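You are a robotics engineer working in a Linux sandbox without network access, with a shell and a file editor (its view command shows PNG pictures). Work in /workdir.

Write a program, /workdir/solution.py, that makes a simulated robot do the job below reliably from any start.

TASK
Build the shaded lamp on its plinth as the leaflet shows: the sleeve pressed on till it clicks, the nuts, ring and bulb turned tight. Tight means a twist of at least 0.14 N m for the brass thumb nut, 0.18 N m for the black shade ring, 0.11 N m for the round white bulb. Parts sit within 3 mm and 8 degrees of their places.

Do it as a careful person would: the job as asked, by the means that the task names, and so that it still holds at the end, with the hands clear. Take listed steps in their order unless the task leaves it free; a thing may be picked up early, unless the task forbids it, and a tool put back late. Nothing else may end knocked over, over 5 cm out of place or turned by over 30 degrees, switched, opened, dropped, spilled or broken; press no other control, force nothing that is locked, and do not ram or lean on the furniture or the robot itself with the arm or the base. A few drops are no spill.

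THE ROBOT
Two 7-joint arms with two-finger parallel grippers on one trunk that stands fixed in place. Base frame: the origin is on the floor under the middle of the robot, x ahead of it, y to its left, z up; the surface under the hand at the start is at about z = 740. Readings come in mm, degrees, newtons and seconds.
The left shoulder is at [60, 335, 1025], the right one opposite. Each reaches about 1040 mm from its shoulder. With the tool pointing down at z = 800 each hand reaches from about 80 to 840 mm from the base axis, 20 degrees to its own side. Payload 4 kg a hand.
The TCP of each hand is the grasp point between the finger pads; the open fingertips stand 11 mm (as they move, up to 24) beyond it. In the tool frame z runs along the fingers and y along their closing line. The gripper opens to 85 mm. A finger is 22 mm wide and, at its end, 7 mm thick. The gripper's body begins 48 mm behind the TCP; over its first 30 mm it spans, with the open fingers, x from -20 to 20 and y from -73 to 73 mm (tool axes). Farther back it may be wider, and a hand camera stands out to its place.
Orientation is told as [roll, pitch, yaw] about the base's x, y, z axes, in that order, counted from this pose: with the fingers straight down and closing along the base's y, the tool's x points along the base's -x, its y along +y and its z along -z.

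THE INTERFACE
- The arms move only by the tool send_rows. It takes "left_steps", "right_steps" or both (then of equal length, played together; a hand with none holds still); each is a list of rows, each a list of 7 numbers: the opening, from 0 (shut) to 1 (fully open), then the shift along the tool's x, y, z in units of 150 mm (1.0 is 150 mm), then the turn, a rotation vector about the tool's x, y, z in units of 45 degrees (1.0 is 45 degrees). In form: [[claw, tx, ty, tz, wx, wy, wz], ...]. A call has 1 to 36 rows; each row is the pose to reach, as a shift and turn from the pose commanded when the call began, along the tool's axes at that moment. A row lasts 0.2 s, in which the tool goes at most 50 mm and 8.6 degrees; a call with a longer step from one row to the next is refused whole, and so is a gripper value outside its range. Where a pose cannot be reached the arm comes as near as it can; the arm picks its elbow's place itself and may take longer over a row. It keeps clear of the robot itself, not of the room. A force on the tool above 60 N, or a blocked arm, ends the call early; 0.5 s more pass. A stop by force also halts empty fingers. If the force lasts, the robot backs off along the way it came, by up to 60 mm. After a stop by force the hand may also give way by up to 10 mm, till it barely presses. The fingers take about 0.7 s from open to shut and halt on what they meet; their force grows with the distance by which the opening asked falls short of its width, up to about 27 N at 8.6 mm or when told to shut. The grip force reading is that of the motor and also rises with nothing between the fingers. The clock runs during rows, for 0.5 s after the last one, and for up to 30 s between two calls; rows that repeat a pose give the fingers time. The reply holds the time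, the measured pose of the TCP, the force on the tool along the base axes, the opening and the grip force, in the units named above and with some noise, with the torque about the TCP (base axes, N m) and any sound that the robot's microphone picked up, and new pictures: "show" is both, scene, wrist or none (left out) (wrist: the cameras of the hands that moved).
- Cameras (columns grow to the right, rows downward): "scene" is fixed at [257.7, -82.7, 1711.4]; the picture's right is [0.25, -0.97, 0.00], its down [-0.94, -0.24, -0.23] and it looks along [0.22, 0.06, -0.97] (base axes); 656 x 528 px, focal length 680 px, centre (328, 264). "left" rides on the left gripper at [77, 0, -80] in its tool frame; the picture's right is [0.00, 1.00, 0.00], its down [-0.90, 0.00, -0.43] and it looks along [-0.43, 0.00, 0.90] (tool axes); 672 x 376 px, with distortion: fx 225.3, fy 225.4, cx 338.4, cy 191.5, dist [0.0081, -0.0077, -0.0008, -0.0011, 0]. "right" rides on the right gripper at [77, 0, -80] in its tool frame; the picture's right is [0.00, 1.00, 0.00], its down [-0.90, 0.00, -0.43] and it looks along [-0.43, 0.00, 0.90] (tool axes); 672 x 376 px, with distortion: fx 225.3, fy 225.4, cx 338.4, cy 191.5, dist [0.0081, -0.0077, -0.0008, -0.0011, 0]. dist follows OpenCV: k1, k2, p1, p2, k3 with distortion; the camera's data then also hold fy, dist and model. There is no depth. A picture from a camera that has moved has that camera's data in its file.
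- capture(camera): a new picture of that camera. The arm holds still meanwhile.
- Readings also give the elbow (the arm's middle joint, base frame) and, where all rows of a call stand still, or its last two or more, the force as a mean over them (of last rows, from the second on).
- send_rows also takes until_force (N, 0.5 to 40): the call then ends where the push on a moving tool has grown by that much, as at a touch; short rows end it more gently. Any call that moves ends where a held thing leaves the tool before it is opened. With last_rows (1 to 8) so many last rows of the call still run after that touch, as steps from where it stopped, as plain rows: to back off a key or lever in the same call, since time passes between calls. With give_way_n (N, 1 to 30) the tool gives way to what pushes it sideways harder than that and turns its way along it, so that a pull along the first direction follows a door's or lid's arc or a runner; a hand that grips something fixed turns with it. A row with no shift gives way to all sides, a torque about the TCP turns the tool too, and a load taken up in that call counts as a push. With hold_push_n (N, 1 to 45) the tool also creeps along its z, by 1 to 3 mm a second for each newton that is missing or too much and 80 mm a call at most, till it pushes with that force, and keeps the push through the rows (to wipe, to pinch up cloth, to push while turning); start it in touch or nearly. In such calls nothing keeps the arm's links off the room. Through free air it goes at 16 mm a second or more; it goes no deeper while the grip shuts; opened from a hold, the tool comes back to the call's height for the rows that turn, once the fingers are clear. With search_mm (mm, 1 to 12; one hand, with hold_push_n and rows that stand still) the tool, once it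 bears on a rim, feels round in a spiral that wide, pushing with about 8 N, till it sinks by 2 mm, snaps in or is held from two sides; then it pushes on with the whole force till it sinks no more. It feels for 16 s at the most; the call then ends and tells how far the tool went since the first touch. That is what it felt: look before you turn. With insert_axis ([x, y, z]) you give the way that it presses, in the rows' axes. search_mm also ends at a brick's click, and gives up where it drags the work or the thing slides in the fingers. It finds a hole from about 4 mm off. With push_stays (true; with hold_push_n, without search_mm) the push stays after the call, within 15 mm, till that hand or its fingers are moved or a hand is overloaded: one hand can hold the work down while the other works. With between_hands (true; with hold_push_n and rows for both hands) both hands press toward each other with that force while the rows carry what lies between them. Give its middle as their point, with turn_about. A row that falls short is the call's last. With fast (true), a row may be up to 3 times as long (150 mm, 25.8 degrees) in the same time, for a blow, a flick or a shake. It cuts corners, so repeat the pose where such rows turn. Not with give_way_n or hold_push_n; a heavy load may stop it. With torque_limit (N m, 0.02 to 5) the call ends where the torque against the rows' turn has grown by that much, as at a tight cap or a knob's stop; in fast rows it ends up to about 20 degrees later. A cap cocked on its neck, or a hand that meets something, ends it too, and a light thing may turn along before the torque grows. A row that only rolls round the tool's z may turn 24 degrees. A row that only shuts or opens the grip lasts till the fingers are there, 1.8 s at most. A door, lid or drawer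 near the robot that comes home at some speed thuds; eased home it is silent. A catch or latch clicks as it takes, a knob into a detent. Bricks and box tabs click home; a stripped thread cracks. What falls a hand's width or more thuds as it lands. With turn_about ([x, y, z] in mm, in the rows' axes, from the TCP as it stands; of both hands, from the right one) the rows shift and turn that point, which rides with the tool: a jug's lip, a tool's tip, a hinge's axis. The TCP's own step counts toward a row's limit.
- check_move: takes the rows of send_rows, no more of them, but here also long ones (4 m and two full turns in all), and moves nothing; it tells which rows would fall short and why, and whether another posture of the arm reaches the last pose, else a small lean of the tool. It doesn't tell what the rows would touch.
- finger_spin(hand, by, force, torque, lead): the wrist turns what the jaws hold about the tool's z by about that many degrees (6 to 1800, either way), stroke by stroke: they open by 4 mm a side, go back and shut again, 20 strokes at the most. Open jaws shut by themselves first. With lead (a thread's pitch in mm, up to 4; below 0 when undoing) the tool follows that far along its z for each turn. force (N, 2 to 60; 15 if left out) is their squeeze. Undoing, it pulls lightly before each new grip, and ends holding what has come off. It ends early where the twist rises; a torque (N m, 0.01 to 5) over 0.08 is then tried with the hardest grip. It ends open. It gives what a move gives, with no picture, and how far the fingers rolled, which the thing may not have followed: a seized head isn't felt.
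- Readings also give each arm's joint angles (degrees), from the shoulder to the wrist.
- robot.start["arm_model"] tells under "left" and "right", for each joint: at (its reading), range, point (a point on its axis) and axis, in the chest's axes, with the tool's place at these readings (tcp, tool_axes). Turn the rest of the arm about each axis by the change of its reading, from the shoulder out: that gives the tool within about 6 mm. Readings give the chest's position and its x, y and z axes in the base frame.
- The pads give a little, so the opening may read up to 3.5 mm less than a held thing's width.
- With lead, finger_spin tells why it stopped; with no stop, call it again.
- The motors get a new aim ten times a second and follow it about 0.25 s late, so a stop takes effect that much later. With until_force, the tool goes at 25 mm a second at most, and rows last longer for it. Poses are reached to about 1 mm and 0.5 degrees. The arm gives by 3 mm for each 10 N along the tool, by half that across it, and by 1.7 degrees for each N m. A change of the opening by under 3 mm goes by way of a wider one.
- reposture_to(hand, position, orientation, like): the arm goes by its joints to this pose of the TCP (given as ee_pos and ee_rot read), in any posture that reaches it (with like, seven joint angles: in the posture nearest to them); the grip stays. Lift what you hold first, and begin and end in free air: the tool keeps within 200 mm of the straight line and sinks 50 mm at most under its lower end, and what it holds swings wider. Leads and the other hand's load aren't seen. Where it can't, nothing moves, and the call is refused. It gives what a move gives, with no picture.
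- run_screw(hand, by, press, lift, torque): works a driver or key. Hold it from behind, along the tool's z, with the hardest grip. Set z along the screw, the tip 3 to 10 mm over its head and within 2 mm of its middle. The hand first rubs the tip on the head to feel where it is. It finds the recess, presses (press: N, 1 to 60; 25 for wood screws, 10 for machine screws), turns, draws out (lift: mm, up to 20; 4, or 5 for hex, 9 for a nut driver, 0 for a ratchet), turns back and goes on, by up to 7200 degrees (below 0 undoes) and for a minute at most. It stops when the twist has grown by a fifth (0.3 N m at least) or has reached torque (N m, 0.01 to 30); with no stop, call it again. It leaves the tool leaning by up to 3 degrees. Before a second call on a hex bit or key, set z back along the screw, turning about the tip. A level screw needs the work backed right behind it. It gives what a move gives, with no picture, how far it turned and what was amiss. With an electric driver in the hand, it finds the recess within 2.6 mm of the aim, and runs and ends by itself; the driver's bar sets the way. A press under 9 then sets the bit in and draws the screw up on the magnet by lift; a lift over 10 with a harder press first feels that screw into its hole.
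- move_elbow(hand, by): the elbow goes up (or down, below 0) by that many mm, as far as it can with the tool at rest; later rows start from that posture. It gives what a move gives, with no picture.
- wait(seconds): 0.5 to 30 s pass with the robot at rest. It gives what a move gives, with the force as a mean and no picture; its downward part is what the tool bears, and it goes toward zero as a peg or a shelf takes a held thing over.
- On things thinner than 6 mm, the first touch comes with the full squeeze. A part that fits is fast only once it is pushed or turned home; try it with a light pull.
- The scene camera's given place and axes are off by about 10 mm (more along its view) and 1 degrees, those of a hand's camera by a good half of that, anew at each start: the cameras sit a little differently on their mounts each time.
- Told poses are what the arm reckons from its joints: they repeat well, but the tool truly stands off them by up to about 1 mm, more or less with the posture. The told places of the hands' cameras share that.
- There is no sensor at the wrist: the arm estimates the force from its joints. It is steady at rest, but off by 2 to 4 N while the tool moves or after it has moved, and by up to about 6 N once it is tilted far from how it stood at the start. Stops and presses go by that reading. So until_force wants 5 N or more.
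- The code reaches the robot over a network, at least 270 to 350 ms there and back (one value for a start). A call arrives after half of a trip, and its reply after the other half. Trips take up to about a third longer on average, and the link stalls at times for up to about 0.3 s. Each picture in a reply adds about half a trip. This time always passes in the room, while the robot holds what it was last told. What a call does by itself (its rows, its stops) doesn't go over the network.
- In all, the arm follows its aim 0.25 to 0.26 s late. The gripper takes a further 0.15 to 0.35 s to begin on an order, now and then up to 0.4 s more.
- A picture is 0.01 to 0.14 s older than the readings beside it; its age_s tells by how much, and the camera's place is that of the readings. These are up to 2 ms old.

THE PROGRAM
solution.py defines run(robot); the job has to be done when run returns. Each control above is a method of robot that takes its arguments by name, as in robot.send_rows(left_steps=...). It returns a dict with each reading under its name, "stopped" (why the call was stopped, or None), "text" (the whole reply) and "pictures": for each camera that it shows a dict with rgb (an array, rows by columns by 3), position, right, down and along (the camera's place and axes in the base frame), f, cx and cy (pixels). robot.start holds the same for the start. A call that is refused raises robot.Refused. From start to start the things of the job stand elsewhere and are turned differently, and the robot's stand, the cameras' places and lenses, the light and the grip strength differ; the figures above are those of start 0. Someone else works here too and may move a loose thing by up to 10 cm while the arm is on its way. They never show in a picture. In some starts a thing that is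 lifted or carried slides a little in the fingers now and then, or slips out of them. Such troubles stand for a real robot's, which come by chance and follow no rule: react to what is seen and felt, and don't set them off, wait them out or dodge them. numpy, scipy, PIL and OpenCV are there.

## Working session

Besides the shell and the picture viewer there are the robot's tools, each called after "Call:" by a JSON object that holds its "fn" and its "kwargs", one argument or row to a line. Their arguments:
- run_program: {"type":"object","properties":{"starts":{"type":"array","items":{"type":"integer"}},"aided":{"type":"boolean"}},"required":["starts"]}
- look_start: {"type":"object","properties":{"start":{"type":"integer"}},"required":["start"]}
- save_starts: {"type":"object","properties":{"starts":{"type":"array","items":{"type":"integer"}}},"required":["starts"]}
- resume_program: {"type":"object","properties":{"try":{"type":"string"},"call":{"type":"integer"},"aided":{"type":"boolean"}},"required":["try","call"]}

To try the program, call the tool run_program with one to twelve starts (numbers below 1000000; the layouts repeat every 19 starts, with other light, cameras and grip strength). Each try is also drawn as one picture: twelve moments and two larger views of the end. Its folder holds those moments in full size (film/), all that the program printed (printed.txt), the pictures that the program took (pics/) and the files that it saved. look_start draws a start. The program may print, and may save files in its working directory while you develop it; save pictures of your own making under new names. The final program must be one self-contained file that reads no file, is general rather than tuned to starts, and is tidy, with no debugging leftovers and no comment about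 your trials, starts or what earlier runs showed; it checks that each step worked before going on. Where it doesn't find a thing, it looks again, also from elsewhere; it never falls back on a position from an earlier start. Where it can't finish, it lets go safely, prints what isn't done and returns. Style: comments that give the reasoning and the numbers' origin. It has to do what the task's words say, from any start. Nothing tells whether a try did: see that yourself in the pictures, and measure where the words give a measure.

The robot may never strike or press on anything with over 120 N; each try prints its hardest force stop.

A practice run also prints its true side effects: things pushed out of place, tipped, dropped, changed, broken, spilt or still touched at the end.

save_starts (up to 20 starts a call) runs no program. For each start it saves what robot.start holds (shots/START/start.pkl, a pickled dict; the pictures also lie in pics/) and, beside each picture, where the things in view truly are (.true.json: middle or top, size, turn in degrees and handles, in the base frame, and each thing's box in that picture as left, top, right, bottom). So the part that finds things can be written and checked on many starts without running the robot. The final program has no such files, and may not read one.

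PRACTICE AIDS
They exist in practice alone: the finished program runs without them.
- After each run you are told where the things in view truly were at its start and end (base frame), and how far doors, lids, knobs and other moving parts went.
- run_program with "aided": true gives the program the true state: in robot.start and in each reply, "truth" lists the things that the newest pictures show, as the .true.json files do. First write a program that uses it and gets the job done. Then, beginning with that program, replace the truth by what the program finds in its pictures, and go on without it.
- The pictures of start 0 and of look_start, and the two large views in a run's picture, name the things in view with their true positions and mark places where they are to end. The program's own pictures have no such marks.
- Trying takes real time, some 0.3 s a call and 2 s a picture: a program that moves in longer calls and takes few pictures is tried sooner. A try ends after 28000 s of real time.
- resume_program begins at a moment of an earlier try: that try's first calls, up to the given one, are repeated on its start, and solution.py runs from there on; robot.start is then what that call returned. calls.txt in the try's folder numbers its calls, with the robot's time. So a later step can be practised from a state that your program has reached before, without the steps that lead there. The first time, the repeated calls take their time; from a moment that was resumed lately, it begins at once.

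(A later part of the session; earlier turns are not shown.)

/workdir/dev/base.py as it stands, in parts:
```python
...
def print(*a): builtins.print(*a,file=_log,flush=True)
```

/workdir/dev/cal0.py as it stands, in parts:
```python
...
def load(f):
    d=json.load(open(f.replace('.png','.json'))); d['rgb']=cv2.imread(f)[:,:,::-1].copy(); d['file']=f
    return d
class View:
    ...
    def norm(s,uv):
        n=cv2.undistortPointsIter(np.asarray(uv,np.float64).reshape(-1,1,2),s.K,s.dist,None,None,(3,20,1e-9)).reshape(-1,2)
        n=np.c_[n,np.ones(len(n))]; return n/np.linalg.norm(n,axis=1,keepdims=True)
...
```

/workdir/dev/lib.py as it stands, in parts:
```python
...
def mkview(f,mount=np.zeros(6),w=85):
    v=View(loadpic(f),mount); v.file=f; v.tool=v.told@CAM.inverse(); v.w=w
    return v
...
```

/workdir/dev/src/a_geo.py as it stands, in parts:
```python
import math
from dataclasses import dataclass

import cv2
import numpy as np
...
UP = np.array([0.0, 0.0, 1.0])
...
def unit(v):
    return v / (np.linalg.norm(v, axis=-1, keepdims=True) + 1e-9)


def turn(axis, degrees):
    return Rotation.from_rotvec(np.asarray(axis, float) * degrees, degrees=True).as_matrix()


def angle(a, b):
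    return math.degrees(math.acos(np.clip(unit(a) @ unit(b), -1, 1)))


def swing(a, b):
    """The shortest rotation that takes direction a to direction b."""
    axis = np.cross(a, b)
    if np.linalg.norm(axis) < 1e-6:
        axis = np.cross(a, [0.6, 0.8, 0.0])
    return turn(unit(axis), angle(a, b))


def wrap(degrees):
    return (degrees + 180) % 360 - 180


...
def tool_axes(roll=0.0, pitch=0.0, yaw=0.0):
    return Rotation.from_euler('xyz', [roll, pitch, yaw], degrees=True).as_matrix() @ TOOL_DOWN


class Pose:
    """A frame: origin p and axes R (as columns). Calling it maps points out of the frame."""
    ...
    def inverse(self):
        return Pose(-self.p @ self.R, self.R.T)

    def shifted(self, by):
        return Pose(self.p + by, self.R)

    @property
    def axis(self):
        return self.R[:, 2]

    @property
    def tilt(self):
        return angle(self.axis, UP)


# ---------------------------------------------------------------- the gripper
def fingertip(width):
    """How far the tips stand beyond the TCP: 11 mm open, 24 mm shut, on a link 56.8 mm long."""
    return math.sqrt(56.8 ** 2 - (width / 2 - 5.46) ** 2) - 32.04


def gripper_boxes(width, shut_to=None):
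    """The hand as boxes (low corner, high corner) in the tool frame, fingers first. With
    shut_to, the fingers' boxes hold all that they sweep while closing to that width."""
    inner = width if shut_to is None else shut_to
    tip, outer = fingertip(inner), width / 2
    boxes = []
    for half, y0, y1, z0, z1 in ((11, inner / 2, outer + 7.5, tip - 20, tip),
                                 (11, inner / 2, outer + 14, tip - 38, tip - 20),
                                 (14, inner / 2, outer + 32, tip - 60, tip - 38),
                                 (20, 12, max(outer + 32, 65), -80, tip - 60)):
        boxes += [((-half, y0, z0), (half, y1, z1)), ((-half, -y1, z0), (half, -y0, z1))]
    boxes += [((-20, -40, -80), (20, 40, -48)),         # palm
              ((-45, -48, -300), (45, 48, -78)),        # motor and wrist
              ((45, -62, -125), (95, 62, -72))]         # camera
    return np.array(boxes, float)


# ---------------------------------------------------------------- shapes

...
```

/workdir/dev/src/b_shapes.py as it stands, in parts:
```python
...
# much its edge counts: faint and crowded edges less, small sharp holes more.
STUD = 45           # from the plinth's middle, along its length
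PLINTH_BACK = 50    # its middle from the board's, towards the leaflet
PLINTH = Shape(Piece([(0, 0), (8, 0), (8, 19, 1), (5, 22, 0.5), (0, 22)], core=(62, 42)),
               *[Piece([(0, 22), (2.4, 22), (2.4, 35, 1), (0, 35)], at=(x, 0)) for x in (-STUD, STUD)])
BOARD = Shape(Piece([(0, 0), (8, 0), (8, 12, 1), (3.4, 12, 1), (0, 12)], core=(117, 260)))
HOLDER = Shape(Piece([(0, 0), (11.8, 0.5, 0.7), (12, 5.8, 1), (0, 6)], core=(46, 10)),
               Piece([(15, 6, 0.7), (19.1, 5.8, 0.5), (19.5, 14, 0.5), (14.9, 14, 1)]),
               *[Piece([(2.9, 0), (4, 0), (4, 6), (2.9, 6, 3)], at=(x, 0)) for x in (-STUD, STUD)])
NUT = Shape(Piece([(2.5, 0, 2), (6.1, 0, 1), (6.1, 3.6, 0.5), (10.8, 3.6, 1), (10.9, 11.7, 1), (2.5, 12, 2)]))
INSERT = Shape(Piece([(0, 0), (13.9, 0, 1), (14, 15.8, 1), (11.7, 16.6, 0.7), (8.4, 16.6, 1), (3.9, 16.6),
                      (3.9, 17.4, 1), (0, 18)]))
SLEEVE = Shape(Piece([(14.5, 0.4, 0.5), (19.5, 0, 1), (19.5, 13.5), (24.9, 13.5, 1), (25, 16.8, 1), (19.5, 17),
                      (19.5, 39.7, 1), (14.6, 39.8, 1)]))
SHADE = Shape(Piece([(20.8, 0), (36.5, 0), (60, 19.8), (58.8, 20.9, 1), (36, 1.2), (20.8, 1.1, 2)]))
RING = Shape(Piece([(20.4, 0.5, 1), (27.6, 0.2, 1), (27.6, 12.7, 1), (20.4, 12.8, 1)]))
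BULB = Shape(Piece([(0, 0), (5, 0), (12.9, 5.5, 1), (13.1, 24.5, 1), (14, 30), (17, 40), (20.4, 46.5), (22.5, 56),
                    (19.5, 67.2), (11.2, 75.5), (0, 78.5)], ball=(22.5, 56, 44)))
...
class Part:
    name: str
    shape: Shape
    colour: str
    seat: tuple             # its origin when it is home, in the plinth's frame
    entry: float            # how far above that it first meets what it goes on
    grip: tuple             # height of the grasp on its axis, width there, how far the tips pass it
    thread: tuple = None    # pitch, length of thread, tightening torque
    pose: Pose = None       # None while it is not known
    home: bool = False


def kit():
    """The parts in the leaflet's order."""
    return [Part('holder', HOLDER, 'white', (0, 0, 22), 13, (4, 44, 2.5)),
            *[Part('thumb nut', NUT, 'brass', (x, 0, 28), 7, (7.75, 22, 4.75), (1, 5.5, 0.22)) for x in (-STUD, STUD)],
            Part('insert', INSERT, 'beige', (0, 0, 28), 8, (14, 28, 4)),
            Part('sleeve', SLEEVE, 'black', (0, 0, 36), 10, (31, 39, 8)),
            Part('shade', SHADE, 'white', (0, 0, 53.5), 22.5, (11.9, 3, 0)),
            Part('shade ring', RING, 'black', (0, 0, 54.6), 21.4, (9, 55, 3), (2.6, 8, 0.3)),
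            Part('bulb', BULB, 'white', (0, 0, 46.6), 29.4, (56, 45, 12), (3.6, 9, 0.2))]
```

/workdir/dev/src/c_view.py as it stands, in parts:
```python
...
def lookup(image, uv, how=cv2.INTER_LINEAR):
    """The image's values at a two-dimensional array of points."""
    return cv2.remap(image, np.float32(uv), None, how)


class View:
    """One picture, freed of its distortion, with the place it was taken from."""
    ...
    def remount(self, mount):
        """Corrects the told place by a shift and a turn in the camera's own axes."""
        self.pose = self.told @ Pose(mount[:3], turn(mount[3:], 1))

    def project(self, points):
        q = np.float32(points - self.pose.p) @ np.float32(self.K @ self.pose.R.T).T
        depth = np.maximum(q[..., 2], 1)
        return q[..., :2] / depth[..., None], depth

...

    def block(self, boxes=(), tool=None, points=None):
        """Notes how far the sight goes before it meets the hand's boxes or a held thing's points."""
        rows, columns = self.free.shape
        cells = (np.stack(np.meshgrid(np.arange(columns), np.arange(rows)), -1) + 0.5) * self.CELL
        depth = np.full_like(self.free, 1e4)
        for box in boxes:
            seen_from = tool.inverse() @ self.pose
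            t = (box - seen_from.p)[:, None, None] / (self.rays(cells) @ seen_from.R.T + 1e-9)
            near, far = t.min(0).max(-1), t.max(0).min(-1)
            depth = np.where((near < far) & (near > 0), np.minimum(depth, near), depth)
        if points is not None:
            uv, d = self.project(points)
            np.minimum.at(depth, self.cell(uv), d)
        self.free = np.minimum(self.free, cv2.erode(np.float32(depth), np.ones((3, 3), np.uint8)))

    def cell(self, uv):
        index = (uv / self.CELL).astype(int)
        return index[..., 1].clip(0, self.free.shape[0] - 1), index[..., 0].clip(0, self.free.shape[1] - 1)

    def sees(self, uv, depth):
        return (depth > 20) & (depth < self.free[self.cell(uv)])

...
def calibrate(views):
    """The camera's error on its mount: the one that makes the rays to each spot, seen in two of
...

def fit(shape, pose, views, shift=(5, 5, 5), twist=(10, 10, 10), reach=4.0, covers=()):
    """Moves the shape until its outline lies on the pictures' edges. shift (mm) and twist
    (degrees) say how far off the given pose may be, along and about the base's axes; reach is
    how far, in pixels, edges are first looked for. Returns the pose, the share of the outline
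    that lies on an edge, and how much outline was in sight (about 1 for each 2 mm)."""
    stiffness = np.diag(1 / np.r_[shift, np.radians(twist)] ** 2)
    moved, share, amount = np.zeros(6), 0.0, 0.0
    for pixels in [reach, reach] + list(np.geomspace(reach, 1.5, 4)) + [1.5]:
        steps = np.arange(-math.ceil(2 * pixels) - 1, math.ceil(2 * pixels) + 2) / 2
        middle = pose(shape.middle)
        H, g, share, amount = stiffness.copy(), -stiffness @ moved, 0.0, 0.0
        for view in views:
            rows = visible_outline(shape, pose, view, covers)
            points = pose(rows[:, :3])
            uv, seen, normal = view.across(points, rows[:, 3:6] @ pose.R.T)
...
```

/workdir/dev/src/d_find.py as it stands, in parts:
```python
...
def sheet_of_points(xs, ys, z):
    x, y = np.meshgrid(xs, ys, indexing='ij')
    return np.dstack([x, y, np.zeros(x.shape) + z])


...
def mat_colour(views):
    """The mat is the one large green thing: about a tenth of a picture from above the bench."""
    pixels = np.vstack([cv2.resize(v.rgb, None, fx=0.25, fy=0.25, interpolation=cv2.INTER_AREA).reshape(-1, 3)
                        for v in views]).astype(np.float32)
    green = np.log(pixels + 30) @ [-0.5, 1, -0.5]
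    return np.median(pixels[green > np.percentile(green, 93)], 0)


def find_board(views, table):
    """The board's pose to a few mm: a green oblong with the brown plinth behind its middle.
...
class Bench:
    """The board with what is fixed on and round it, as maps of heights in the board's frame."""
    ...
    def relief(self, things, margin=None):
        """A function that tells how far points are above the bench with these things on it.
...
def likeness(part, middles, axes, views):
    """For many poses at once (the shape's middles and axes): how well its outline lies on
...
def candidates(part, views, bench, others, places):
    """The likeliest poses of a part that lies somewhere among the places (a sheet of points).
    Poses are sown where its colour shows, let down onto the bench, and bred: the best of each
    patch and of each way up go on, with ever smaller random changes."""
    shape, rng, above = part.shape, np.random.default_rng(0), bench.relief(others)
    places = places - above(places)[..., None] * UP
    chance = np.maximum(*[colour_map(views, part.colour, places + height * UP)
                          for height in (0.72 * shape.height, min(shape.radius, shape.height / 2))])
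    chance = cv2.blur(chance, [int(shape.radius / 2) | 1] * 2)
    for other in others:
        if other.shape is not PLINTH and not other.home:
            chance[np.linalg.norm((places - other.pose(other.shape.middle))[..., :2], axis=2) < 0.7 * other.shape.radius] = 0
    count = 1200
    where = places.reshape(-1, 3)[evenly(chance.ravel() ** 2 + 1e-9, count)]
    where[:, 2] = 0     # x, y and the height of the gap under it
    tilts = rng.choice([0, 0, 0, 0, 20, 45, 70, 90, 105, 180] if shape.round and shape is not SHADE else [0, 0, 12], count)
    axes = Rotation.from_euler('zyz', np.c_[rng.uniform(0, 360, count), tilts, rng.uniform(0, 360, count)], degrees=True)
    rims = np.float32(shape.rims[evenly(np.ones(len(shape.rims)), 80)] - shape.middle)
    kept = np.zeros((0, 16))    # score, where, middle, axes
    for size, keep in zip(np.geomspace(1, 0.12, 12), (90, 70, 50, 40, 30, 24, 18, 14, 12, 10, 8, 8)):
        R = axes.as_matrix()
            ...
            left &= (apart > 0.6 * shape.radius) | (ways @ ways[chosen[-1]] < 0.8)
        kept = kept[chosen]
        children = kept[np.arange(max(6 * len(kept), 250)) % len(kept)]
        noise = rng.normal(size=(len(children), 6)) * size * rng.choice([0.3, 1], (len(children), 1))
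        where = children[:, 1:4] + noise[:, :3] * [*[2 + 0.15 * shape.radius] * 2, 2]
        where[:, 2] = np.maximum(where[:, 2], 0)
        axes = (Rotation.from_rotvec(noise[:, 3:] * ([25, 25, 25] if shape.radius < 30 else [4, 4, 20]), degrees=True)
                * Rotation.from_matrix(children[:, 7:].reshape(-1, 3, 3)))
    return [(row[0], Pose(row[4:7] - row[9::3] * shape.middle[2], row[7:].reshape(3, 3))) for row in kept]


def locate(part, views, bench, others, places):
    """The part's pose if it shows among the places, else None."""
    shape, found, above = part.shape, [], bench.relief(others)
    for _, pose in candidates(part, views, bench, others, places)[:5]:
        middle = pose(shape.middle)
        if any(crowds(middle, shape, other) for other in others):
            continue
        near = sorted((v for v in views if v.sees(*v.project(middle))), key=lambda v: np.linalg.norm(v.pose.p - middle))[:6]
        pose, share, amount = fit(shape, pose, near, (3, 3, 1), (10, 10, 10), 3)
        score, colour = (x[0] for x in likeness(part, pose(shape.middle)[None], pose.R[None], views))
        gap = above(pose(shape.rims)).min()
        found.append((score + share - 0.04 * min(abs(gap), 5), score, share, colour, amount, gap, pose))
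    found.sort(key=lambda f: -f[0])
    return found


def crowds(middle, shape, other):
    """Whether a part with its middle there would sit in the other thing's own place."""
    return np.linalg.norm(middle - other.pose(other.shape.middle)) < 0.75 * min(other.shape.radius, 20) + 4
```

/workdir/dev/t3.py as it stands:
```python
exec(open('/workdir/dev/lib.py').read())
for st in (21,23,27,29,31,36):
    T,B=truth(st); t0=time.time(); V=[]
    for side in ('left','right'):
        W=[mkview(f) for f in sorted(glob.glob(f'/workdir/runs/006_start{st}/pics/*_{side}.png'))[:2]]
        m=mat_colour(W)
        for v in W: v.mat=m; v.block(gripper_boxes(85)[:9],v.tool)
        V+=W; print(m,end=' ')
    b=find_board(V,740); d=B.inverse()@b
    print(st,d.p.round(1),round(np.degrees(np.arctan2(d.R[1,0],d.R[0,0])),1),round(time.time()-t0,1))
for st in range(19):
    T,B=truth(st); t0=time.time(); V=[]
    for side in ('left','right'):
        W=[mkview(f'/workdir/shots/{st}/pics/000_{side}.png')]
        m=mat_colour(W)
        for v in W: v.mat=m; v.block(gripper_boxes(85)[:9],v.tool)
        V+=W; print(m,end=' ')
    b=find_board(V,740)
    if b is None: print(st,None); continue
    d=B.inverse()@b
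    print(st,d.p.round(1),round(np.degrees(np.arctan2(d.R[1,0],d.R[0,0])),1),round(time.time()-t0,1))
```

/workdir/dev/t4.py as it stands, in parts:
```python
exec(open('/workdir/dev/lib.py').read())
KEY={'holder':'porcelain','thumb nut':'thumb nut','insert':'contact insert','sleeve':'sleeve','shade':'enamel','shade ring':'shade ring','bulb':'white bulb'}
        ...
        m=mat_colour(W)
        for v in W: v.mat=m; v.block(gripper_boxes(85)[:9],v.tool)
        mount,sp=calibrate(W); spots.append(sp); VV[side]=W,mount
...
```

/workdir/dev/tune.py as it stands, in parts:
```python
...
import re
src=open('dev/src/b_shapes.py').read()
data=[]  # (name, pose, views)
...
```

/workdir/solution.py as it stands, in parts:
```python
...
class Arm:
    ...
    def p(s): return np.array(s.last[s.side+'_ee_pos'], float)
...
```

View /workdir/w/a.png

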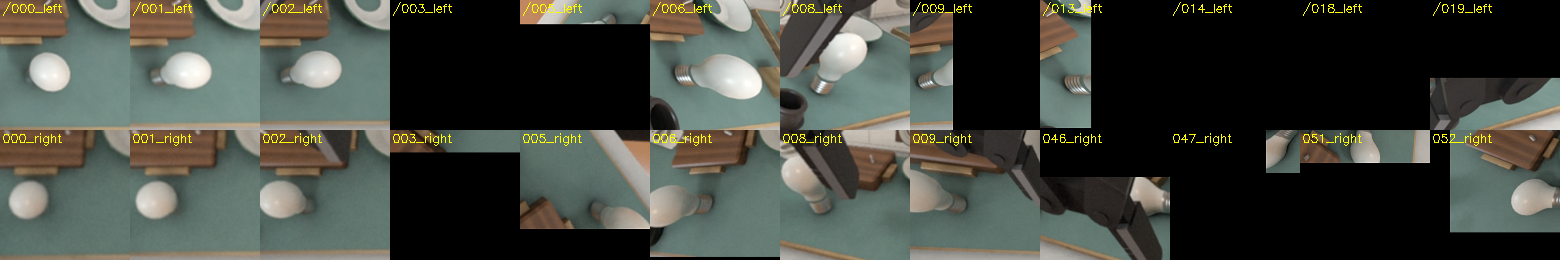

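```bash
cd /workdir && python - <<'E'
s=open('dev/src/a_geo.py').read()
old=s[s.index('def gripper_boxes('):s.index('# ---------------------------------------------------------------- shapes')]
new='''def hand_slabs(width):
    """The hand as convex slabs in the tool frame, those that its camera sees first. Each is an
    outline of (y, z) corners, drawn out from one x to another."""
    gap, tip = width / 2, fingertip(width)
    pad = [(gap, tip), (gap + 7.5, tip), (gap + 7.5, tip - 20), (gap + 14, tip - 38), (gap, tip - 38)]
    links = [(gap, tip - 38), (gap + 14, tip - 38), (gap + 31, tip - 50),
             (61 + 0.14 * width, -63 - 0.28 * width), (38, -92), (8, -78)]
    slabs = [(-half, half, np.array(corners) * [side, 1]) for half, corners in ((11, pad), (19, links)) for side in (1, -1)]
    for x0, x1, y, z0, z1 in ((-20, 20, 38, -92, -62),          # palm
                              (-42, 42, 42, -150, -85),         # motor
                              (-48, 48, 48, -330, -150),        # wrist
                              (40, 112, 28, -125, -68)):        # camera
        slabs.append((x0, x1, np.array([(-y, z0), (y, z0), (y, z1), (-y, z1)])))
    return [np.array([np.c_[np.full(len(corners), x), corners] for x in (x0, x1)]) for x0, x1, corners in slabs]


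@lru_cache(64)
def hand_points(width):
    """Points on the hand's surface, 4 mm apart at the pads and 12 mm elsewhere."""
    points = []
    for k, (low, high) in enumerate(hand_slabs(width)):
        spacing = 4 if k < 2 else 12
        edge = np.vstack([np.linspace(a, b, 2 + int(np.linalg.norm(b - a) / spacing))[1:]
                          for a, b in zip(low, np.roll(low, -1, 0))])
        face = np.vstack([low.mean(0) + (edge[::2] - low.mean(0)) * share for share in (0.33, 0.67)])
        points += [edge + shift for shift in np.linspace(0, high[0] - low[0], 2 + int((high - low)[0, 0] / spacing))]
        points += [face, face + high[0] - low[0]]
    return np.vstack(points)


'''
s=s.replace(old,new).replace("from dataclasses import dataclass\n","from dataclasses import dataclass\nfrom functools import lru_cache\n")
open('dev/src/a_geo.py','w').write(s)
s=open('dev/src/c_view.py').read()
old=s[s.index('    def block('):s.index('    def cell(')]
new='''    def block(self, corners):
        """Notes that the sight ends at the convex body with these corners."""
        uv, depth = self.project(corners)
        shadow = np.zeros(self.free.shape, np.uint8)
        cv2.fillConvexPoly(shadow, cv2.convexHull(np.int32(uv[depth > 5] / self.CELL)), 1)
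        shadow = cv2.dilate(shadow, np.ones((3, 3), np.uint8)) > 0
        self.free[shadow] = np.minimum(self.free[shadow], np.median(depth) - 10)

'''
s=s.replace(old,new)
open('dev/src/c_view.py','w').write(s)
s=open('dev/lib.py').read()
s=s.replace("v.block(gripper_boxes(85)[:9],v.tool)","blockhand(v)")
s+='''
def blockhand(v,w=85):
    for slab in hand_slabs(w)[:5]: v.block(v.tool(slab.reshape(-1,3)))
'''
open('dev/lib.py','w').write(s)
for f in ('dev/t3.py','dev/t4.py'):
    s=open(f).read().replace("v.block(gripper_boxes(85)[:9],v.tool)","blockhand(v)"); open(f,'w').write(s)
E
cat > w/q4.py <<'E'
exec(open('/workdir/dev/lib.py').read())
ims=[]
def wire(im,v,tool,w,M,ks=None):
    for k,slab in enumerate(hand_slabs(w)):
        if ks and k not in ks: continue
        P=[np.int32(v.project(tool(s))[0]@M[:,:2].T+M[:,2]) for s in slab]
        cv2.polylines(im,P,True,(0,255,255),1)
        for a,b in zip(*P): cv2.line(im,tuple(a),tuple(b),(0,255,255),1)
for st,side in ((0,'left'),(3,'right'),(7,'left'),(10,'right')):
    s=pickle.load(open(f'shots/{st}/start.pkl','rb')); v=View(s['pictures']['scene'])
    tool=Pose(s[side+'_ee_pos'],tool_axes(*s[side+'_ee_rot'])); uv,d=v.project(tool([40,0,-70])); k=2.2
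    M=np.array([[k,0,190-k*uv[0]],[0,k,190-k*uv[1]]]); im=cv2.warpAffine((255*(v.rgb[:,:,::-1]/255.)**.6).astype(np.uint8),M,(380,380),flags=cv2.INTER_CUBIC); wire(im,v,tool,85,M,[0,1,7]); ims.append(im)
top=np.hstack(ims)
ims=[]
for f,w in (('runs/006_start21/pics/002_left.png',85),(sorted(glob.glob('runs/007_start14/pics/*_right.png'))[2],3)):
    v=mkview(f); im=(255*(v.rgb[:,:,::-1]/255.)**.6).astype(np.uint8).copy(); wire(im,v,v.tool,w,np.array([[1,0,0],[0,1,0.]]),[0,1,2,3,4]); ims.append(cv2.resize(im,(760,425)))
cv2.imwrite('w/a.png',np.vstack([top,np.hstack(ims)])); print(len(hand_points(40)))
E
python w/q4.py
```

```text
2036
```

View /workdir/w/a.png

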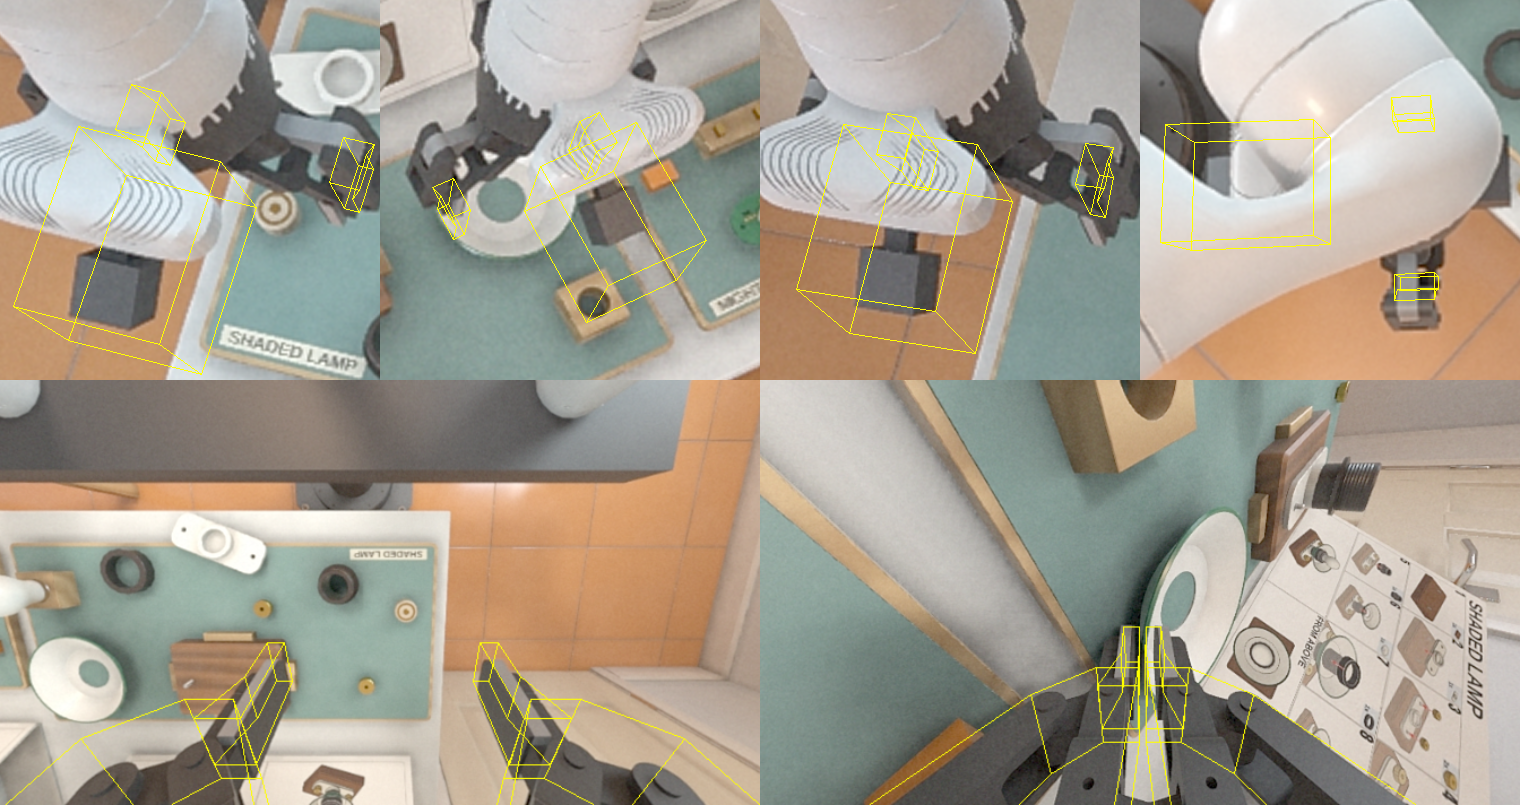

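```bash
cd /workdir && cat runs/*/log.txt runs/*/printed.txt 2>/dev/null | grep -o "j7 [-0-9.]* .*" | cut -d' ' -f3- | sed 's/[0-9.]\+/N/g' | sort | uniq -c | sort -rn | cut -c1-330 | head -40; grep -h -i "reach" runs/007*/printed.txt runs/007*/log.txt 2>/dev/null | cut -c1-400 | head -5
```

```text
    503  
     26 stop None ["left joints allow a turn about the tool's z of: [N, -N]"]
     23  ['right hand out of reach, approached as far as the arm can: row N (row N: joint N at its end (N is at the shoulder); short by N mm and N degrees)']
     12 stopped in row N (right hand): the force on the tool changed by as much as was asked 
     12 stopped in row N (left hand): the force on the tool changed by as much as was asked 
     12 stop None ["right joints allow a turn about the tool's z of: [N, -N]"]
     11  ['stops so far: N, the hardest at N N']
      7 the twist at the wrist rose to the torque asked for ['fingers rolled: N', 'strokes: N']
      7 stopped in row N (right hand): the torque grew by the amount asked 
      7  ['left hand out of reach, approached as far as the arm can: row N (row N: joint N at its end (N is at the shoulder); short by N mm and N degrees)']
      6 the jaws are shut, and hold nothing ['fingers rolled: N', 'strokes: N']
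      6  ['heard: pop']
      6  ['fingers rolled: N', 'strokes: N']
      5 stopped in row N (left hand): the torque grew by the amount asked 
      5 stopped in row N (left hand): the force on the tool changed by as much as was asked ['heard: snap']
      5  ['right hand out of reach, approached as far as the arm can: row N (row N: joint N, N at its end (N is at the shoulder); short by N mm and N degrees)']
      5  ['heard: snap']
      4 stop None ['left hand out of reach, approached as far as the arm can: row N (row N: joint N at its end (N is at the shoulder); short by N mm and N degrees)', "left joints allow a turn about the tool's z of: [N, -N]"]
      3 stopped in row N (left hand): the force on the tool changed by as much as was asked; the commanded pose now lies on the row's line, as far along as the tool got ["stopped in row N (left hand): the force on the tool changed by as much as was asked; the commanded pose now lies on the row's line, as far along as the tool go
      2 stop None ['right hand out of reach, approached as far as the arm can: row N (row N: joint N, N at its end (N is at the shoulder); short by N mm and N degrees)', "right joints allow a turn about the tool's z of: [N, N]"]
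      2 stop None ['right hand out of reach, approached as far as the arm can: row N (row N: joint N at its end (N is at the shoulder); short by N mm and N degrees)', "right joints allow a turn about the tool's z of: [N, -N]"]
      1 stopped in row N (right hand): the force on the tool changed by as much as was asked ['heard: pop']
      1 stopped in row N (left hand): the held thing left the tool 
      1 stopped in row N (left hand): it sank and bears again, or is held from two sides; the commanded pose is now the measured one ['the left tool went since the first touch: [N, -N, -N]', 'stopped in row N (left hand): it sank and bears again, or is held from two sides; the commanded pose is now the measured one']
      1 stop None ["right joints allow a turn about the tool's z of: [N, N]"]
      1 stop None ["left joints allow a turn about the tool's z of: [N, N]"]
      1  ['the left tool went since the first touch: [-N, N, -N]']
      1  ['stops so far: N, the hardest at N N', 'fingers rolled: N', 'strokes: N']
      1  ['right hand out of reach, approached as far as the arm can: row N (row N: joint N, N at its end (N is at the shoulder); short by N mm and N degrees)', 'stops so far: N, the hardest at N N']
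      1  ['right hand out of reach, approached as far as the arm can: row N (row N: joint N at its end (N is at the shoulder); short by N mm and N degrees)', 'stops so far: N, the hardest at N N']
{'stopped': None, 'text': 'right hand would fall short: row 1, 2, 3 (row 1: joint 6, 7 at its end (1 is at the shoulder); short by 1.0 mm and 89.0 degrees; no clear posture reaches the last pose from here)', 'right hand would fall short': 'row 1, 2, 3 (row 1: joint 6, 7 at its end (1 is at the shoulder); short by 1.0 mm and 89.0 degrees; no clear posture reaches the last pose from here)', 'truth':
{'stopped': None, 'text': 'every row is in reach', 'every row is in reach': '', 'truth': [{'name': 'porcelain lamp holder', 'centre': [626.0, 161.0, 759.0], 'size': [116.0, 44.0, 14.0], 'yaw': 97.0, 'tilt': 0, 'foot_top_z': [752.0, 766.0]}, {'name': 'contact insert', 'centre': [552.0, 89.0, 761.0], 'size': [28.0, 28.0, 18.0], 'yaw': -116.0, 'tilt': 0, 'foot_top_z': [752.0, 770.0]}, {'name': 'ename
{'stopped': None, 'text': 'every row is in reach', 'every row is in reach': '', 'truth': [{'name': 'porcelain lamp holder', 'centre': [626.0, 161.0, 759.0], 'size': [116.0, 44.0, 14.0], 'yaw': 97.0, 'tilt': 0, 'foot_top_z': [752.0, 766.0]}, {'name': 'contact insert', 'centre': [552.0, 89.0, 761.0], 'size': [28.0, 28.0, 18.0], 'yaw': -116.0, 'tilt': 0, 'foot_top_z': [752.0, 770.0]}, {'name': 'ename
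```

```bash
cd /workdir && python - <<'E'
s=open('dev/src/a_geo.py').read()
s=s.replace('''                              (40, 112, 28, -125, -68)):        # camera''','''                              (0, 85, 52, -175, -125),          # the wing on the wrist
                              (20, 100, 20, -110, -68)):        # camera''')
s=s.replace('''    """Points on the hand's surface, 4 mm apart at the pads and 12 mm elsewhere."""''','''    """Points on the two pads, 4 mm apart, and on the rest of the hand, 12 mm apart."""''')
s=s.replace('''        points += [edge + shift for shift in np.linspace(0, high[0] - low[0], 2 + int((high - low)[0, 0] / spacing))]
        points += [face, face + high[0] - low[0]]
    return np.vstack(points)
''','''        shifts = np.linspace(0, high[0] - low[0], 2 + int((high - low)[0, 0] / spacing))
        points.append(np.vstack([*(edge + shifts[:, None]), face, face + shifts[-1]]))
    return np.vstack(points[:2]), np.vstack(points[2:])
''')
s=s.replace('''    def shifted(self, by):
        return Pose(self.p + by, self.R)
''','''    def shifted(self, by):
        return Pose(self.p + by, self.R)

    def spun(self, degrees):
        """Turned about its own z."""
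        return Pose(self.p, self.R @ turn(UP, degrees))

    def gap(self, other):
        """How far another pose is from this one: mm and degrees."""
        cos = (np.trace(self.R.T @ other.R) - 1) / 2
        return np.linalg.norm(other.p - self.p), math.degrees(math.acos(np.clip(cos, -1, 1)))
''')
open('dev/src/a_geo.py','w').write(s)

s=open('dev/src/c_view.py').read()
s=s.replace("reach=4.0, covers=()):","reach=4.0, covers=(), axes=np.eye(3)):")
s=s.replace('''say how far off the given pose may be, along and about the base's axes; reach is''','''say how far off the given pose may be, along and about these axes; reach is''')
s=s.replace("    stiffness = np.diag(1 / np.r_[shift, np.radians(twist)] ** 2)\n","    both = np.kron(np.eye(2), axes)\n    stiffness = both / np.r_[shift, np.radians(twist)] ** 2 @ both.T\n")
open('dev/src/c_view.py','w').write(s)

s=open('dev/src/b_shapes.py').read()
s=s.replace("(7.75, 22, 4.75)","(8, 21.8, 3.5)").replace("(9, 55, 3)","(9, 55.4, 3)")
open('dev/src/b_shapes.py','w').write(s)

s=open('dev/src/d_find.py').read()
s=s[:s.index('def locate(')]
s=s.replace("    return [(row[0], Pose(row[4:7] - row[9::3] * shape.middle[2], row[7:].reshape(3, 3))) for row in kept]","    return [Pose(row[4:7] - row[9::3] * shape.middle[2], row[7:].reshape(3, 3)) for row in kept]")
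s=s.replace('''    for other in others:
        if other.shape is not PLINTH and not other.home:
            chance[np.linalg.norm((places - other.pose(other.shape.middle))[..., :2], axis=2) < 0.7 * other.shape.radius] = 0
''','''    for other in others:
        if other.colour == part.colour and not other.home:
            chance[np.linalg.norm((places - other.pose(other.shape.middle))[..., :2], axis=2) < 0.7 * other.shape.radius] = 0
''')
s+='''def locate(part, views, bench, others, places):
    """The part's pose if it shows among the places, else None."""
    shape, above, found = part.shape, bench.relief(others), []
    for pose in candidates(part, views, bench, others, places)[:5]:
        middle = pose(shape.middle)
        if any(np.linalg.norm(middle - o.pose(o.shape.middle)) < 0.75 * min(o.shape.radius, 20) + 4 for o in others):
            continue    # that is the other thing
        near = sorted((v for v in views if v.sees(*v.project(middle))), key=lambda v: np.linalg.norm(v.pose.p - middle))[:6]
        covers = [o for o in others if o.shape is not PLINTH]
        pose, share, amount = fit(shape, pose, near, (3, 3, 1), reach=3, covers=covers)
        score, colour = likeness(part, pose(shape.middle)[None], pose.R[None], views)
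        if len(near) < 2 or colour[0] < 0.3 or score[0] + share < 0.9:
            continue
        # Either way up, a nut or the insert looks much alike. The true way rests on what is
        # under it (tried a little to each side, for the board's edge) and explains more lines.
        gap = min(abs(above(pose(shape.rims) + [x, y, 0]).min()) for x in (-2, 0, 2) for y in (-2, 0, 2))
        found.append((score[0] + share - 0.05 * min(gap, 5) + 0.25 * math.log(amount / len(near)), pose, near, covers))
    if not found:
        return None
    _, pose, near, covers = max(found, key=lambda f: f[0])
    axis = -pose.axis if shape is RING and pose.tilt > 90 else pose.axis
    if angle(axis, UP) < (30 if shape is BULB else 5):     # it can only be standing square
        R = bench.board.R if shape.round else swing(axis, UP) @ pose.R
        pose = Pose(pose(shape.middle) - shape.middle, R)
        return fit(shape, pose, near, (2, 2, 2), (0.01, 0.01, 0.01 if shape.round else 2), 2, covers)[0]
    if shape.round:     # choose its y level, so that a hand can close along it
        level = unit(np.cross(UP, axis) + 0.03 * bench.board.R[:, 1])
        R = np.c_[np.cross(level, axis), level, axis]
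        return Pose(pose(shape.middle) - axis * shape.middle[2], Rotation.from_matrix(R).as_matrix())
    return pose
'''
open('dev/src/d_find.py','w').write(s)
E
cat > dev/src/e_arm.py <<'E'


# ---------------------------------------------------------------- the arms

class Trouble(Exception):
    """A step went amiss; another try may mend it."""


class Link:
    """The robot's controls, with its latest readings."""

    def __init__(self, robot):
        self.robot, self.reading = robot, dict(robot.start)
        self.clicked = False    # the sleeve's catch was heard to take, and not to let go since

    def __call__(self, control, **arguments):
        try:
            reply = getattr(self.robot, control)(**arguments)
        except self.robot.Refused as refusal:
            raise Trouble(f'{control} was refused: {refusal}')
        self.reading.update(reply)
        for line in reply['text'].splitlines():
            if line.startswith('heard'):
                for sound in re.findall('snap|pop', line):
                    self.clicked = sound == 'snap'
        return reply


class Arm:
    UPPER, FORE, HAND = 421, 314, 310   # shoulder to elbow to wrist to TCP, from the arm's model

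    def __init__(self, link, side):
        self.link, self.side, self.out = link, side, 1 if side == 'left' else -1
        self.shoulder = np.array([60, 335 * self.out, 1025])
        self.rest = Pose([380, 440 * self.out, 1060], tool_axes(yaw=70 * self.out))    # above the leaflets
        self.opening = 85
        self.mount, self.mat = np.zeros(6), None    # of its camera
        self.held, self.in_hand = None, None        # a part, and its pose in the tool frame

    @property
    def pose(self):
        return Pose(self.link.reading[self.side + '_ee_pos'], tool_axes(*self.link.reading[self.side + '_ee_rot']))

    @property
    def width(self):
        return self.link.reading[self.side + '_grip_width']

    def posture(self, pose=None):
        """The last joint's angle (+-175 at most; it falls as the tool rolls forward), the wrist's
        bend (117 at most) and the wrist's distance from the shoulder (245 to 735 mm). For a pose
        yet to be reached, the elbow is reckoned up and 25 degrees outward, as the arm carries it."""
        elbow = self.link.reading[self.side + '_elbow'] - self.shoulder if pose is None else None
        pose = pose or self.pose
        wrist = pose(-self.HAND * UP) - self.shoulder
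        reach = np.linalg.norm(wrist)
        if elbow is None:
            line = wrist / reach
            up = unit(UP - line * line[2])
            along = (self.UPPER ** 2 - self.FORE ** 2 + reach ** 2) / (2 * reach)
            across = math.sqrt(max(self.UPPER ** 2 - along ** 2, 0))
            elbow = along * line + across * (0.91 * up + 0.42 * self.out * np.cross(up, line))
        forearm = (wrist - elbow) @ pose.R
        return math.degrees(math.atan2(forearm[1], forearm[0])), angle(forearm, UP), reach

    def strain(self, pose):
        """0 for a pose that is easy to take, more near the joints' ends, infinite beyond them."""
        roll, bend, reach = self.posture(pose)
        over = np.array([abs(roll) - 115, bend - 97, 40 - bend, (reach - 680) / 1.5, (305 - reach) / 1.5])
        return np.maximum(over, 0).sum() if over.max() < 33 else math.inf

    def route(self, start, end, step=40):
        """Poses along the straight line, a row apart. The tool rolls the way round that keeps
        its last joint off the stops."""
        lean = Rotation.from_matrix(swing(start.axis, end.axis)).as_rotvec(degrees=True)
        rest = (turn(lean, 1) @ start.R).T @ end.R
        roll = math.degrees(math.atan2(rest[1, 0], rest[0, 0]))
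        here = start.gap(self.pose)
        by_joint = self.posture(None if here[1] < 3 and here[0] < 150 else start)[0] - self.posture(end)[0]
        if abs(by_joint - roll) > 200 and abs(roll) > 20:
            roll = by_joint + wrap(roll - by_joint)
        count = math.ceil(max(np.linalg.norm(end.p - start.p) / step, math.hypot(roll, *lean) / 8, 1))
        return [Pose(start.p + (end.p - start.p) * k, turn(lean, k) @ start.R).spun(roll * k)
                for k in np.arange(1, count + 1) / count]

    def row(self, step):
        return [self.opening / 85, *map(float, step.p / 150),
                *map(float, Rotation.from_matrix(step.R).as_rotvec(degrees=True) / 45)]

    def reaches(self, poses):
        into = self.pose.inverse()
        rows = [self.row(into @ pose) for pose in poses[::-1][::math.ceil(len(poses) / 36)][::-1]]
        try:
            return 'fall short' not in self.link('check_move', **{self.side + '_steps': rows})['text']
        except Trouble:
            return False

    def send(self, rows, **options):
        """Returns whether the call ended at a touch that was asked for."""
        stopped = self.link('send_rows', **{self.side + '_steps': rows}, **options)['stopped'] or ''
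        if stopped and 'as was asked' not in stopped:
            raise Trouble(stopped)
        return bool(stopped)

    def follow(self, poses, **options):
        """Goes through the poses, in calls of at most 36 rows and under half a turn."""
        while poses:
            here = self.pose
            count = next((k for k, pose in enumerate(poses[:36]) if here.gap(pose)[1] > 165), min(len(poses), 36))
            if self.send([self.row(here.inverse() @ pose) for pose in poses[:count]], **options):
                return True
            far, turned = self.pose.gap(poses[count - 1])
            if far > 7 or turned > 4:
                raise Trouble(f'the {self.side} arm fell short')
            poses = poses[count:]
        return False

    def move(self, goal, step=25):
        self.follow(self.route(self.pose, goal, step))

    def settle(self, goal):
        """The joints stick and slip, so the last half mm takes a few corrections."""
        for _ in range(4):
            far, turned = self.pose.gap(goal)
            if far < 0.45 and turned < 0.35:
                break
            self.move(goal)

    def feel(self, goal, force=7, step=2):
        """Goes slowly towards the goal and returns whether it met something. A stop acts 0.25 s
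        late, which at 2 mm a row adds about 8 N."""
        return self.follow(self.route(self.pose, goal, step), until_force=force)

    def grip(self, opening):
        opening = float(min(opening, 85))
        if opening != self.opening:
            self.opening = opening
            self.send([self.row(Pose())])

    def roll(self, degrees, feed=0.0):
        count = math.ceil(abs(degrees) / 23.5 + 1e-6)
        self.send([[self.opening / 85, 0, 0, float(feed * k / 150), 0, 0, float(degrees * k / 45)]
                   for k in np.arange(1, count + 1) / count])

    def unwind(self, x=400):
        """Takes a plain posture high over the bench, whatever way the joints were wound."""
        self.link('reposture_to', hand=self.side, position=[x, 260 * self.out, 1060],
                  orientation=[0, 8, 25 * self.out], like=[-10, 25, -30, 85, 10, 75, 125])

    def view(self, picture=None):
        """A new picture, or a given one, with what the hand and its load hide marked."""
        view = View(picture or self.link('capture', camera=self.side)['pictures'][self.side], self.mount)
        view.mat = self.mat
        for slab in hand_slabs(self.width)[:5]:
            view.block(self.pose(slab.reshape(-1, 3)))
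        return view
E
cat > dev/src/f_job.py <<'E'


# ---------------------------------------------------------------- choosing a grasp

def grasps(part, leaning):
    """Ways to hold a part, as (cost, the tool's pose in the part's frame). The fingers close along
    the part's y. Leaning about that line, or holding it nearer a pad's edge, makes room."""
    height, width, beyond = part.grip
    if part.shape is SHADE:
        # Too wide for the jaws, it is pinched by its wall, which rises at 41 degrees.
        axes = tool_axes(49, 0, 90)
        return [(0, Pose([49, 0, height] - fingertip(width) * axes[:, 2], axes).spun(flip)) for flip in (0, 180)]
    ways = []
    for lean in range(-150, 151, 10) if leaning else [0]:
        axes = tool_axes(pitch=lean)
        ways += [(0.3 * abs(lean) + 2 * abs(aside) + 5 * short,
                  Pose(height * UP + axes @ [aside, 0, beyond - short - fingertip(width)], axes))
                 for aside in (0, 4, -4, 8, -8) for short in (0, 2)]
    return sorted(ways, key=lambda way: way[0])


@dataclass
class Plan:
    arm: Arm
    grasp: Pose     # the tool in the part's frame
    opening: float
    start: Pose     # the part as it lies, and where it goes, each spun to suit the arm
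    goal: Pose
    final: bool     # it goes onto the lamp, rather than onto the mat for a better hold


class Job:
    def __init__(self, robot):
        self.link = Link(robot)
        self.arms = [Arm(self.link, side) for side in ('left', 'right')]
        self.arm = self.arms[0]     # the one at work; the other keeps out of the way
        self.parts = kit()
        self.plinth = Part('plinth', PLINTH, 'wood', (0, 0, 0), 0, None, home=True)
        self.bench = None

    def things(self, but=None):
        """All that is known to lie on the bench."""
        return [t for t in [self.plinth] + self.parts if t.pose is not None and t not in (but, self.arm.held)]

    def lamp(self):
        return [t for t in self.things() if t.home]

    def base_of(self, part):
        """The part that this one is centred by."""
        shape = PLINTH if part.shape in (HOLDER, NUT) else HOLDER if part.shape in (INSERT, SLEEVE) else SLEEVE
        return next(t for t in self.lamp() if t.shape is shape)

    def seat(self, part):
        base = self.base_of(part)
        return base.pose @ Pose(np.subtract(part.seat, base.seat))

    # ------------------------------------------------------------ getting about

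    def use(self, arm):
        for other in self.arms:
            if other is not arm and other.pose.gap(other.rest)[0] > 30:
                self.arm = other
                self.travel(other.rest)
        self.arm = arm

    def headroom(self):
        """A function that tells how far the hand and its load would be above everything."""
        arm, above = self.arm, self.bench.relief(self.things(), 8)
        points = np.vstack([*hand_points(round(arm.width)), *([arm.in_hand(arm.held.shape.rims)] if arm.held else [])])
        return lambda pose: above(pose(points)).min()

    def travel(self, goal):
        """Up, across and down. A load is carried as low as is clear, so that it can't fall far."""
        arm, room = self.arm, self.headroom()
        start, step, clear = arm.pose, *((22, 10) if arm.held else (40, 15))
        for level in np.arange(min(start.p[2], goal.p[2]), 1150, 8):
            a, b = (pose.shifted(max(level - pose.p[2], 0) * UP) for pose in (start, goal))
            if all(room(pose) > clear for pose in [a] + arm.route(a, b, 10)):
                break
        up, down = a.p[2] > start.p[2], b.p[2] > goal.p[2]
        # A corner's pose is given twice, or the arm, which lags, would cut it.
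        arm.follow((arm.route(start, a, step) + [a]) * up + arm.route(a, b, step) + ([b] + arm.route(b, goal, step)) * down)

    # ------------------------------------------------------------ looking

    def look(self, pose, aim):
        """Three pictures of the aim: from 65 mm to either side of the tool's pose, and from there."""
        arm, room, views = self.arm, self.headroom(), []
        side = 65 * unit(np.cross(UP, aim - pose([77, 0, -80])))
        side *= 1 if side @ (arm.pose.p - pose.p) > 0 else -1
        for shift in (side, -side, 0):
            place = pose.shifted(shift)
            if arm.strain(place) == math.inf:
                place = pose.shifted(0.4 * shift + 25 * UP)
            try:
                self.travel(place.shifted(max(16 - room(place), 0) * UP))
            except Trouble as trouble:
                if 'fell short' not in str(trouble) or not np.any(shift):
                    raise
            views.append(arm.view())
            if arm.held and np.any(shift):
                views[-1].block((arm.pose @ arm.in_hand)(arm.held.shape.rims))
        return views

    def look_round(self, arm, askew=0):
        """Pictures of the arm's half of the bench from all sides. The fingers pass over the
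        tallest part, the standing bulb."""
        self.use(arm)
        arm.grip(85)
        board, views = self.bench.board, []
        for u, v, yaw, pitch, roll, distance in ((0, 60, 20, 5, 0, 330), (50, 0, 20, 0, 18, 240), (70, 180, 20, -8, 0, 250),
                                                 (-90, 190, 40, 8, 0, 230), (0, 220, 95, 0, 0, 250),
                                                 (-90, 170, 160, -5, 0, 260), (-80, 20, 190, -5, 10, 260)):
            aim, places = board([u, v * arm.out, BOARD.height]), []
            for more_yaw, more_pitch, farther in itertools.product((0, 25, -25, 50), (0, 12, -12), (0, 50, 100)):
                R = board.R @ tool_axes(roll * arm.out, pitch + more_pitch, (yaw + askew + more_yaw) * arm.out)
                place = Pose(aim - R @ ([77, 0, -80] + (distance + farther) * np.array([-0.27, 0, 0.96])), R)
                cost = arm.strain(place) + 0.4 * abs(more_yaw) + abs(more_pitch) + 0.3 * farther
                if cost < math.inf and place.p[2] > board.p[2] + 130:
                    places.append((cost, place))
            if places:
                try:
                    self.travel(min(places, key=lambda p: p[0])[1])
                except Trouble as trouble:
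                    if 'fell short' not in str(trouble):
                        raise
                views.append(arm.view())
        return views

    def survey(self):
        """Finds the board, calibrates both hand cameras on it, and finds the plinth and the parts."""
        views = {arm: [arm.view(self.link.reading['pictures'][arm.side])] for arm in self.arms}
        for x in (400, 520, 300):
            for arm in self.arms:
                arm.unwind(x)
                views[arm].append(arm.view())
                arm.mat = mat_colour(views[arm])
                for view in views[arm]:
                    view.mat, view.maps = arm.mat, {}
            board = find_board(sum(views.values(), []), TABLE)
            if board:
                break
        else:
            raise Trouble('the work board is not to be seen')
        self.bench, spots = Bench(board, np.zeros((0, 3))), []
        for arm in self.arms:
            views[arm] = views[arm][-1:]
            for askew in (0, 30):
                views[arm] += self.look_round(arm, askew)
                calibration = calibrate(views[arm])
                if calibration:
                    arm.mount = calibration[0]
                    spots.append(calibration[1])
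                    break
            else:
                raise Trouble(f'the {arm.side} camera shows too little to calibrate it')
        every = sum(views.values(), [])
        board = fit(BOARD, find_board(every, TABLE) or board, every, (5, 5, 3), (0.01, 0.01, 2))[0]

        # Calibration leaves a camera's place along the tool unsure by 2 mm, so both cameras are
        # made to agree on the board's height: the table's stated one, if they bear that out.
        heights = [fit(BOARD, board, views[arm], (2, 2, 3), (0.01, 0.01, 0.3), 2.5)[0].p[2] for arm in self.arms]
        board.p[2] = TABLE if abs(np.mean(heights) - TABLE) < 3.5 else np.mean(heights)
        mat = board(sheet_of_points(np.arange(-110, 110, 6), np.arange(-255, 255, 6), BOARD.height))
        for arm, height in zip(self.arms, heights):
            arm.mount[:3] += (height - board.p[2]) * np.array([0, -0.43, 0.9])
            shown = [(view, *view.project(mat)) for view in views[arm]]
            arm.mat = np.median(np.vstack([lookup(v.rgb, uv)[v.sees(uv, d) & (d < 380)] for v, uv, d in shown]), 0)
            for view in views[arm]:
                view.remount(arm.mount)
                view.mat, view.maps = arm.mat, {}
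        board = fit(BOARD, board, every, (2, 2, 0.01), (0.01, 0.01, 0.5), 2)[0]
        self.bench = Bench(board, np.vstack(spots))
        self.plinth.pose, share, _ = fit(PLINTH, board @ Pose([PLINTH_BACK, 0, BOARD.height], turn(UP, 90)),
                                         every, (1.5, 1.5, 0.3), (0.01, 0.01, 1), 2)
        if share < 0.25:
            raise Trouble('the plinth is not in its blocks')
        self.find_missing(every)
        if any(part.pose is None for part in self.parts):
            self.find_missing(every + sum((self.look_round(arm, 45) for arm in self.arms[::-1]), []))

    def places(self, round_about=None, radius=0):
        """Points over the whole bench, or within some radius."""
        board = self.bench.board
        u, v, _ = (0, 0, 0) if round_about is None else board.inverse()(round_about)
        far_u, far_v = (190, 320) if round_about is None else (radius, radius)
        return board(sheet_of_points(np.arange(u - far_u, u + far_u, 3), np.arange(v - far_v, v + far_v, 3), 0))

    def find_missing(self, views):
        """The big parts go first, so that a small one is not taken for a feature of theirs."""
        for part in sorted(self.parts, key=lambda p: -p.shape.size):
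            if part.pose is None:
                part.pose = locate(part, views, self.bench, self.things(), self.places())

    def find(self, part, views):
        """Looks for a loose part where it was, then round there, then all over the bench."""
        was, part.pose = part.pose, None
        for radius in (15, 130) if was else ():
            part.pose = locate(part, views, self.bench, self.things(), self.places(was(part.shape.middle), radius))
            if part.pose:
                return
        views = list(views)
        for askew, arm in itertools.product((0, 45), sorted(self.arms, key=lambda a: a is not self.arm)):
            views += self.look_round(arm, askew)
            self.find_missing(views)
            if part.pose:
                return
        raise Trouble(f'the {part.name} is not to be seen')

    def keep_track(self, views, but):
        """Follows any other loose part that should show in these pictures and has been moved."""
        for part in self.things(but):
            middle = part.pose(part.shape.middle)
            shown = [v for v in views if v.sees(*v.project(middle)) and np.linalg.norm(v.pose.p - middle) < 300]
            if not part.home and len(shown) > 1 and likeness(part, middle[None], part.pose.R[None], shown)[0][0] < 0.3:
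                part.pose = locate(part, views, self.bench, self.things(part), self.places(middle, 130)) or part.pose

    def find_lamp(self, part, views, covers=()):
        """Measures anew, with the hand as it is now held, the part that this one is centred by."""
        base, lamp = self.base_of(part), self.lamp()
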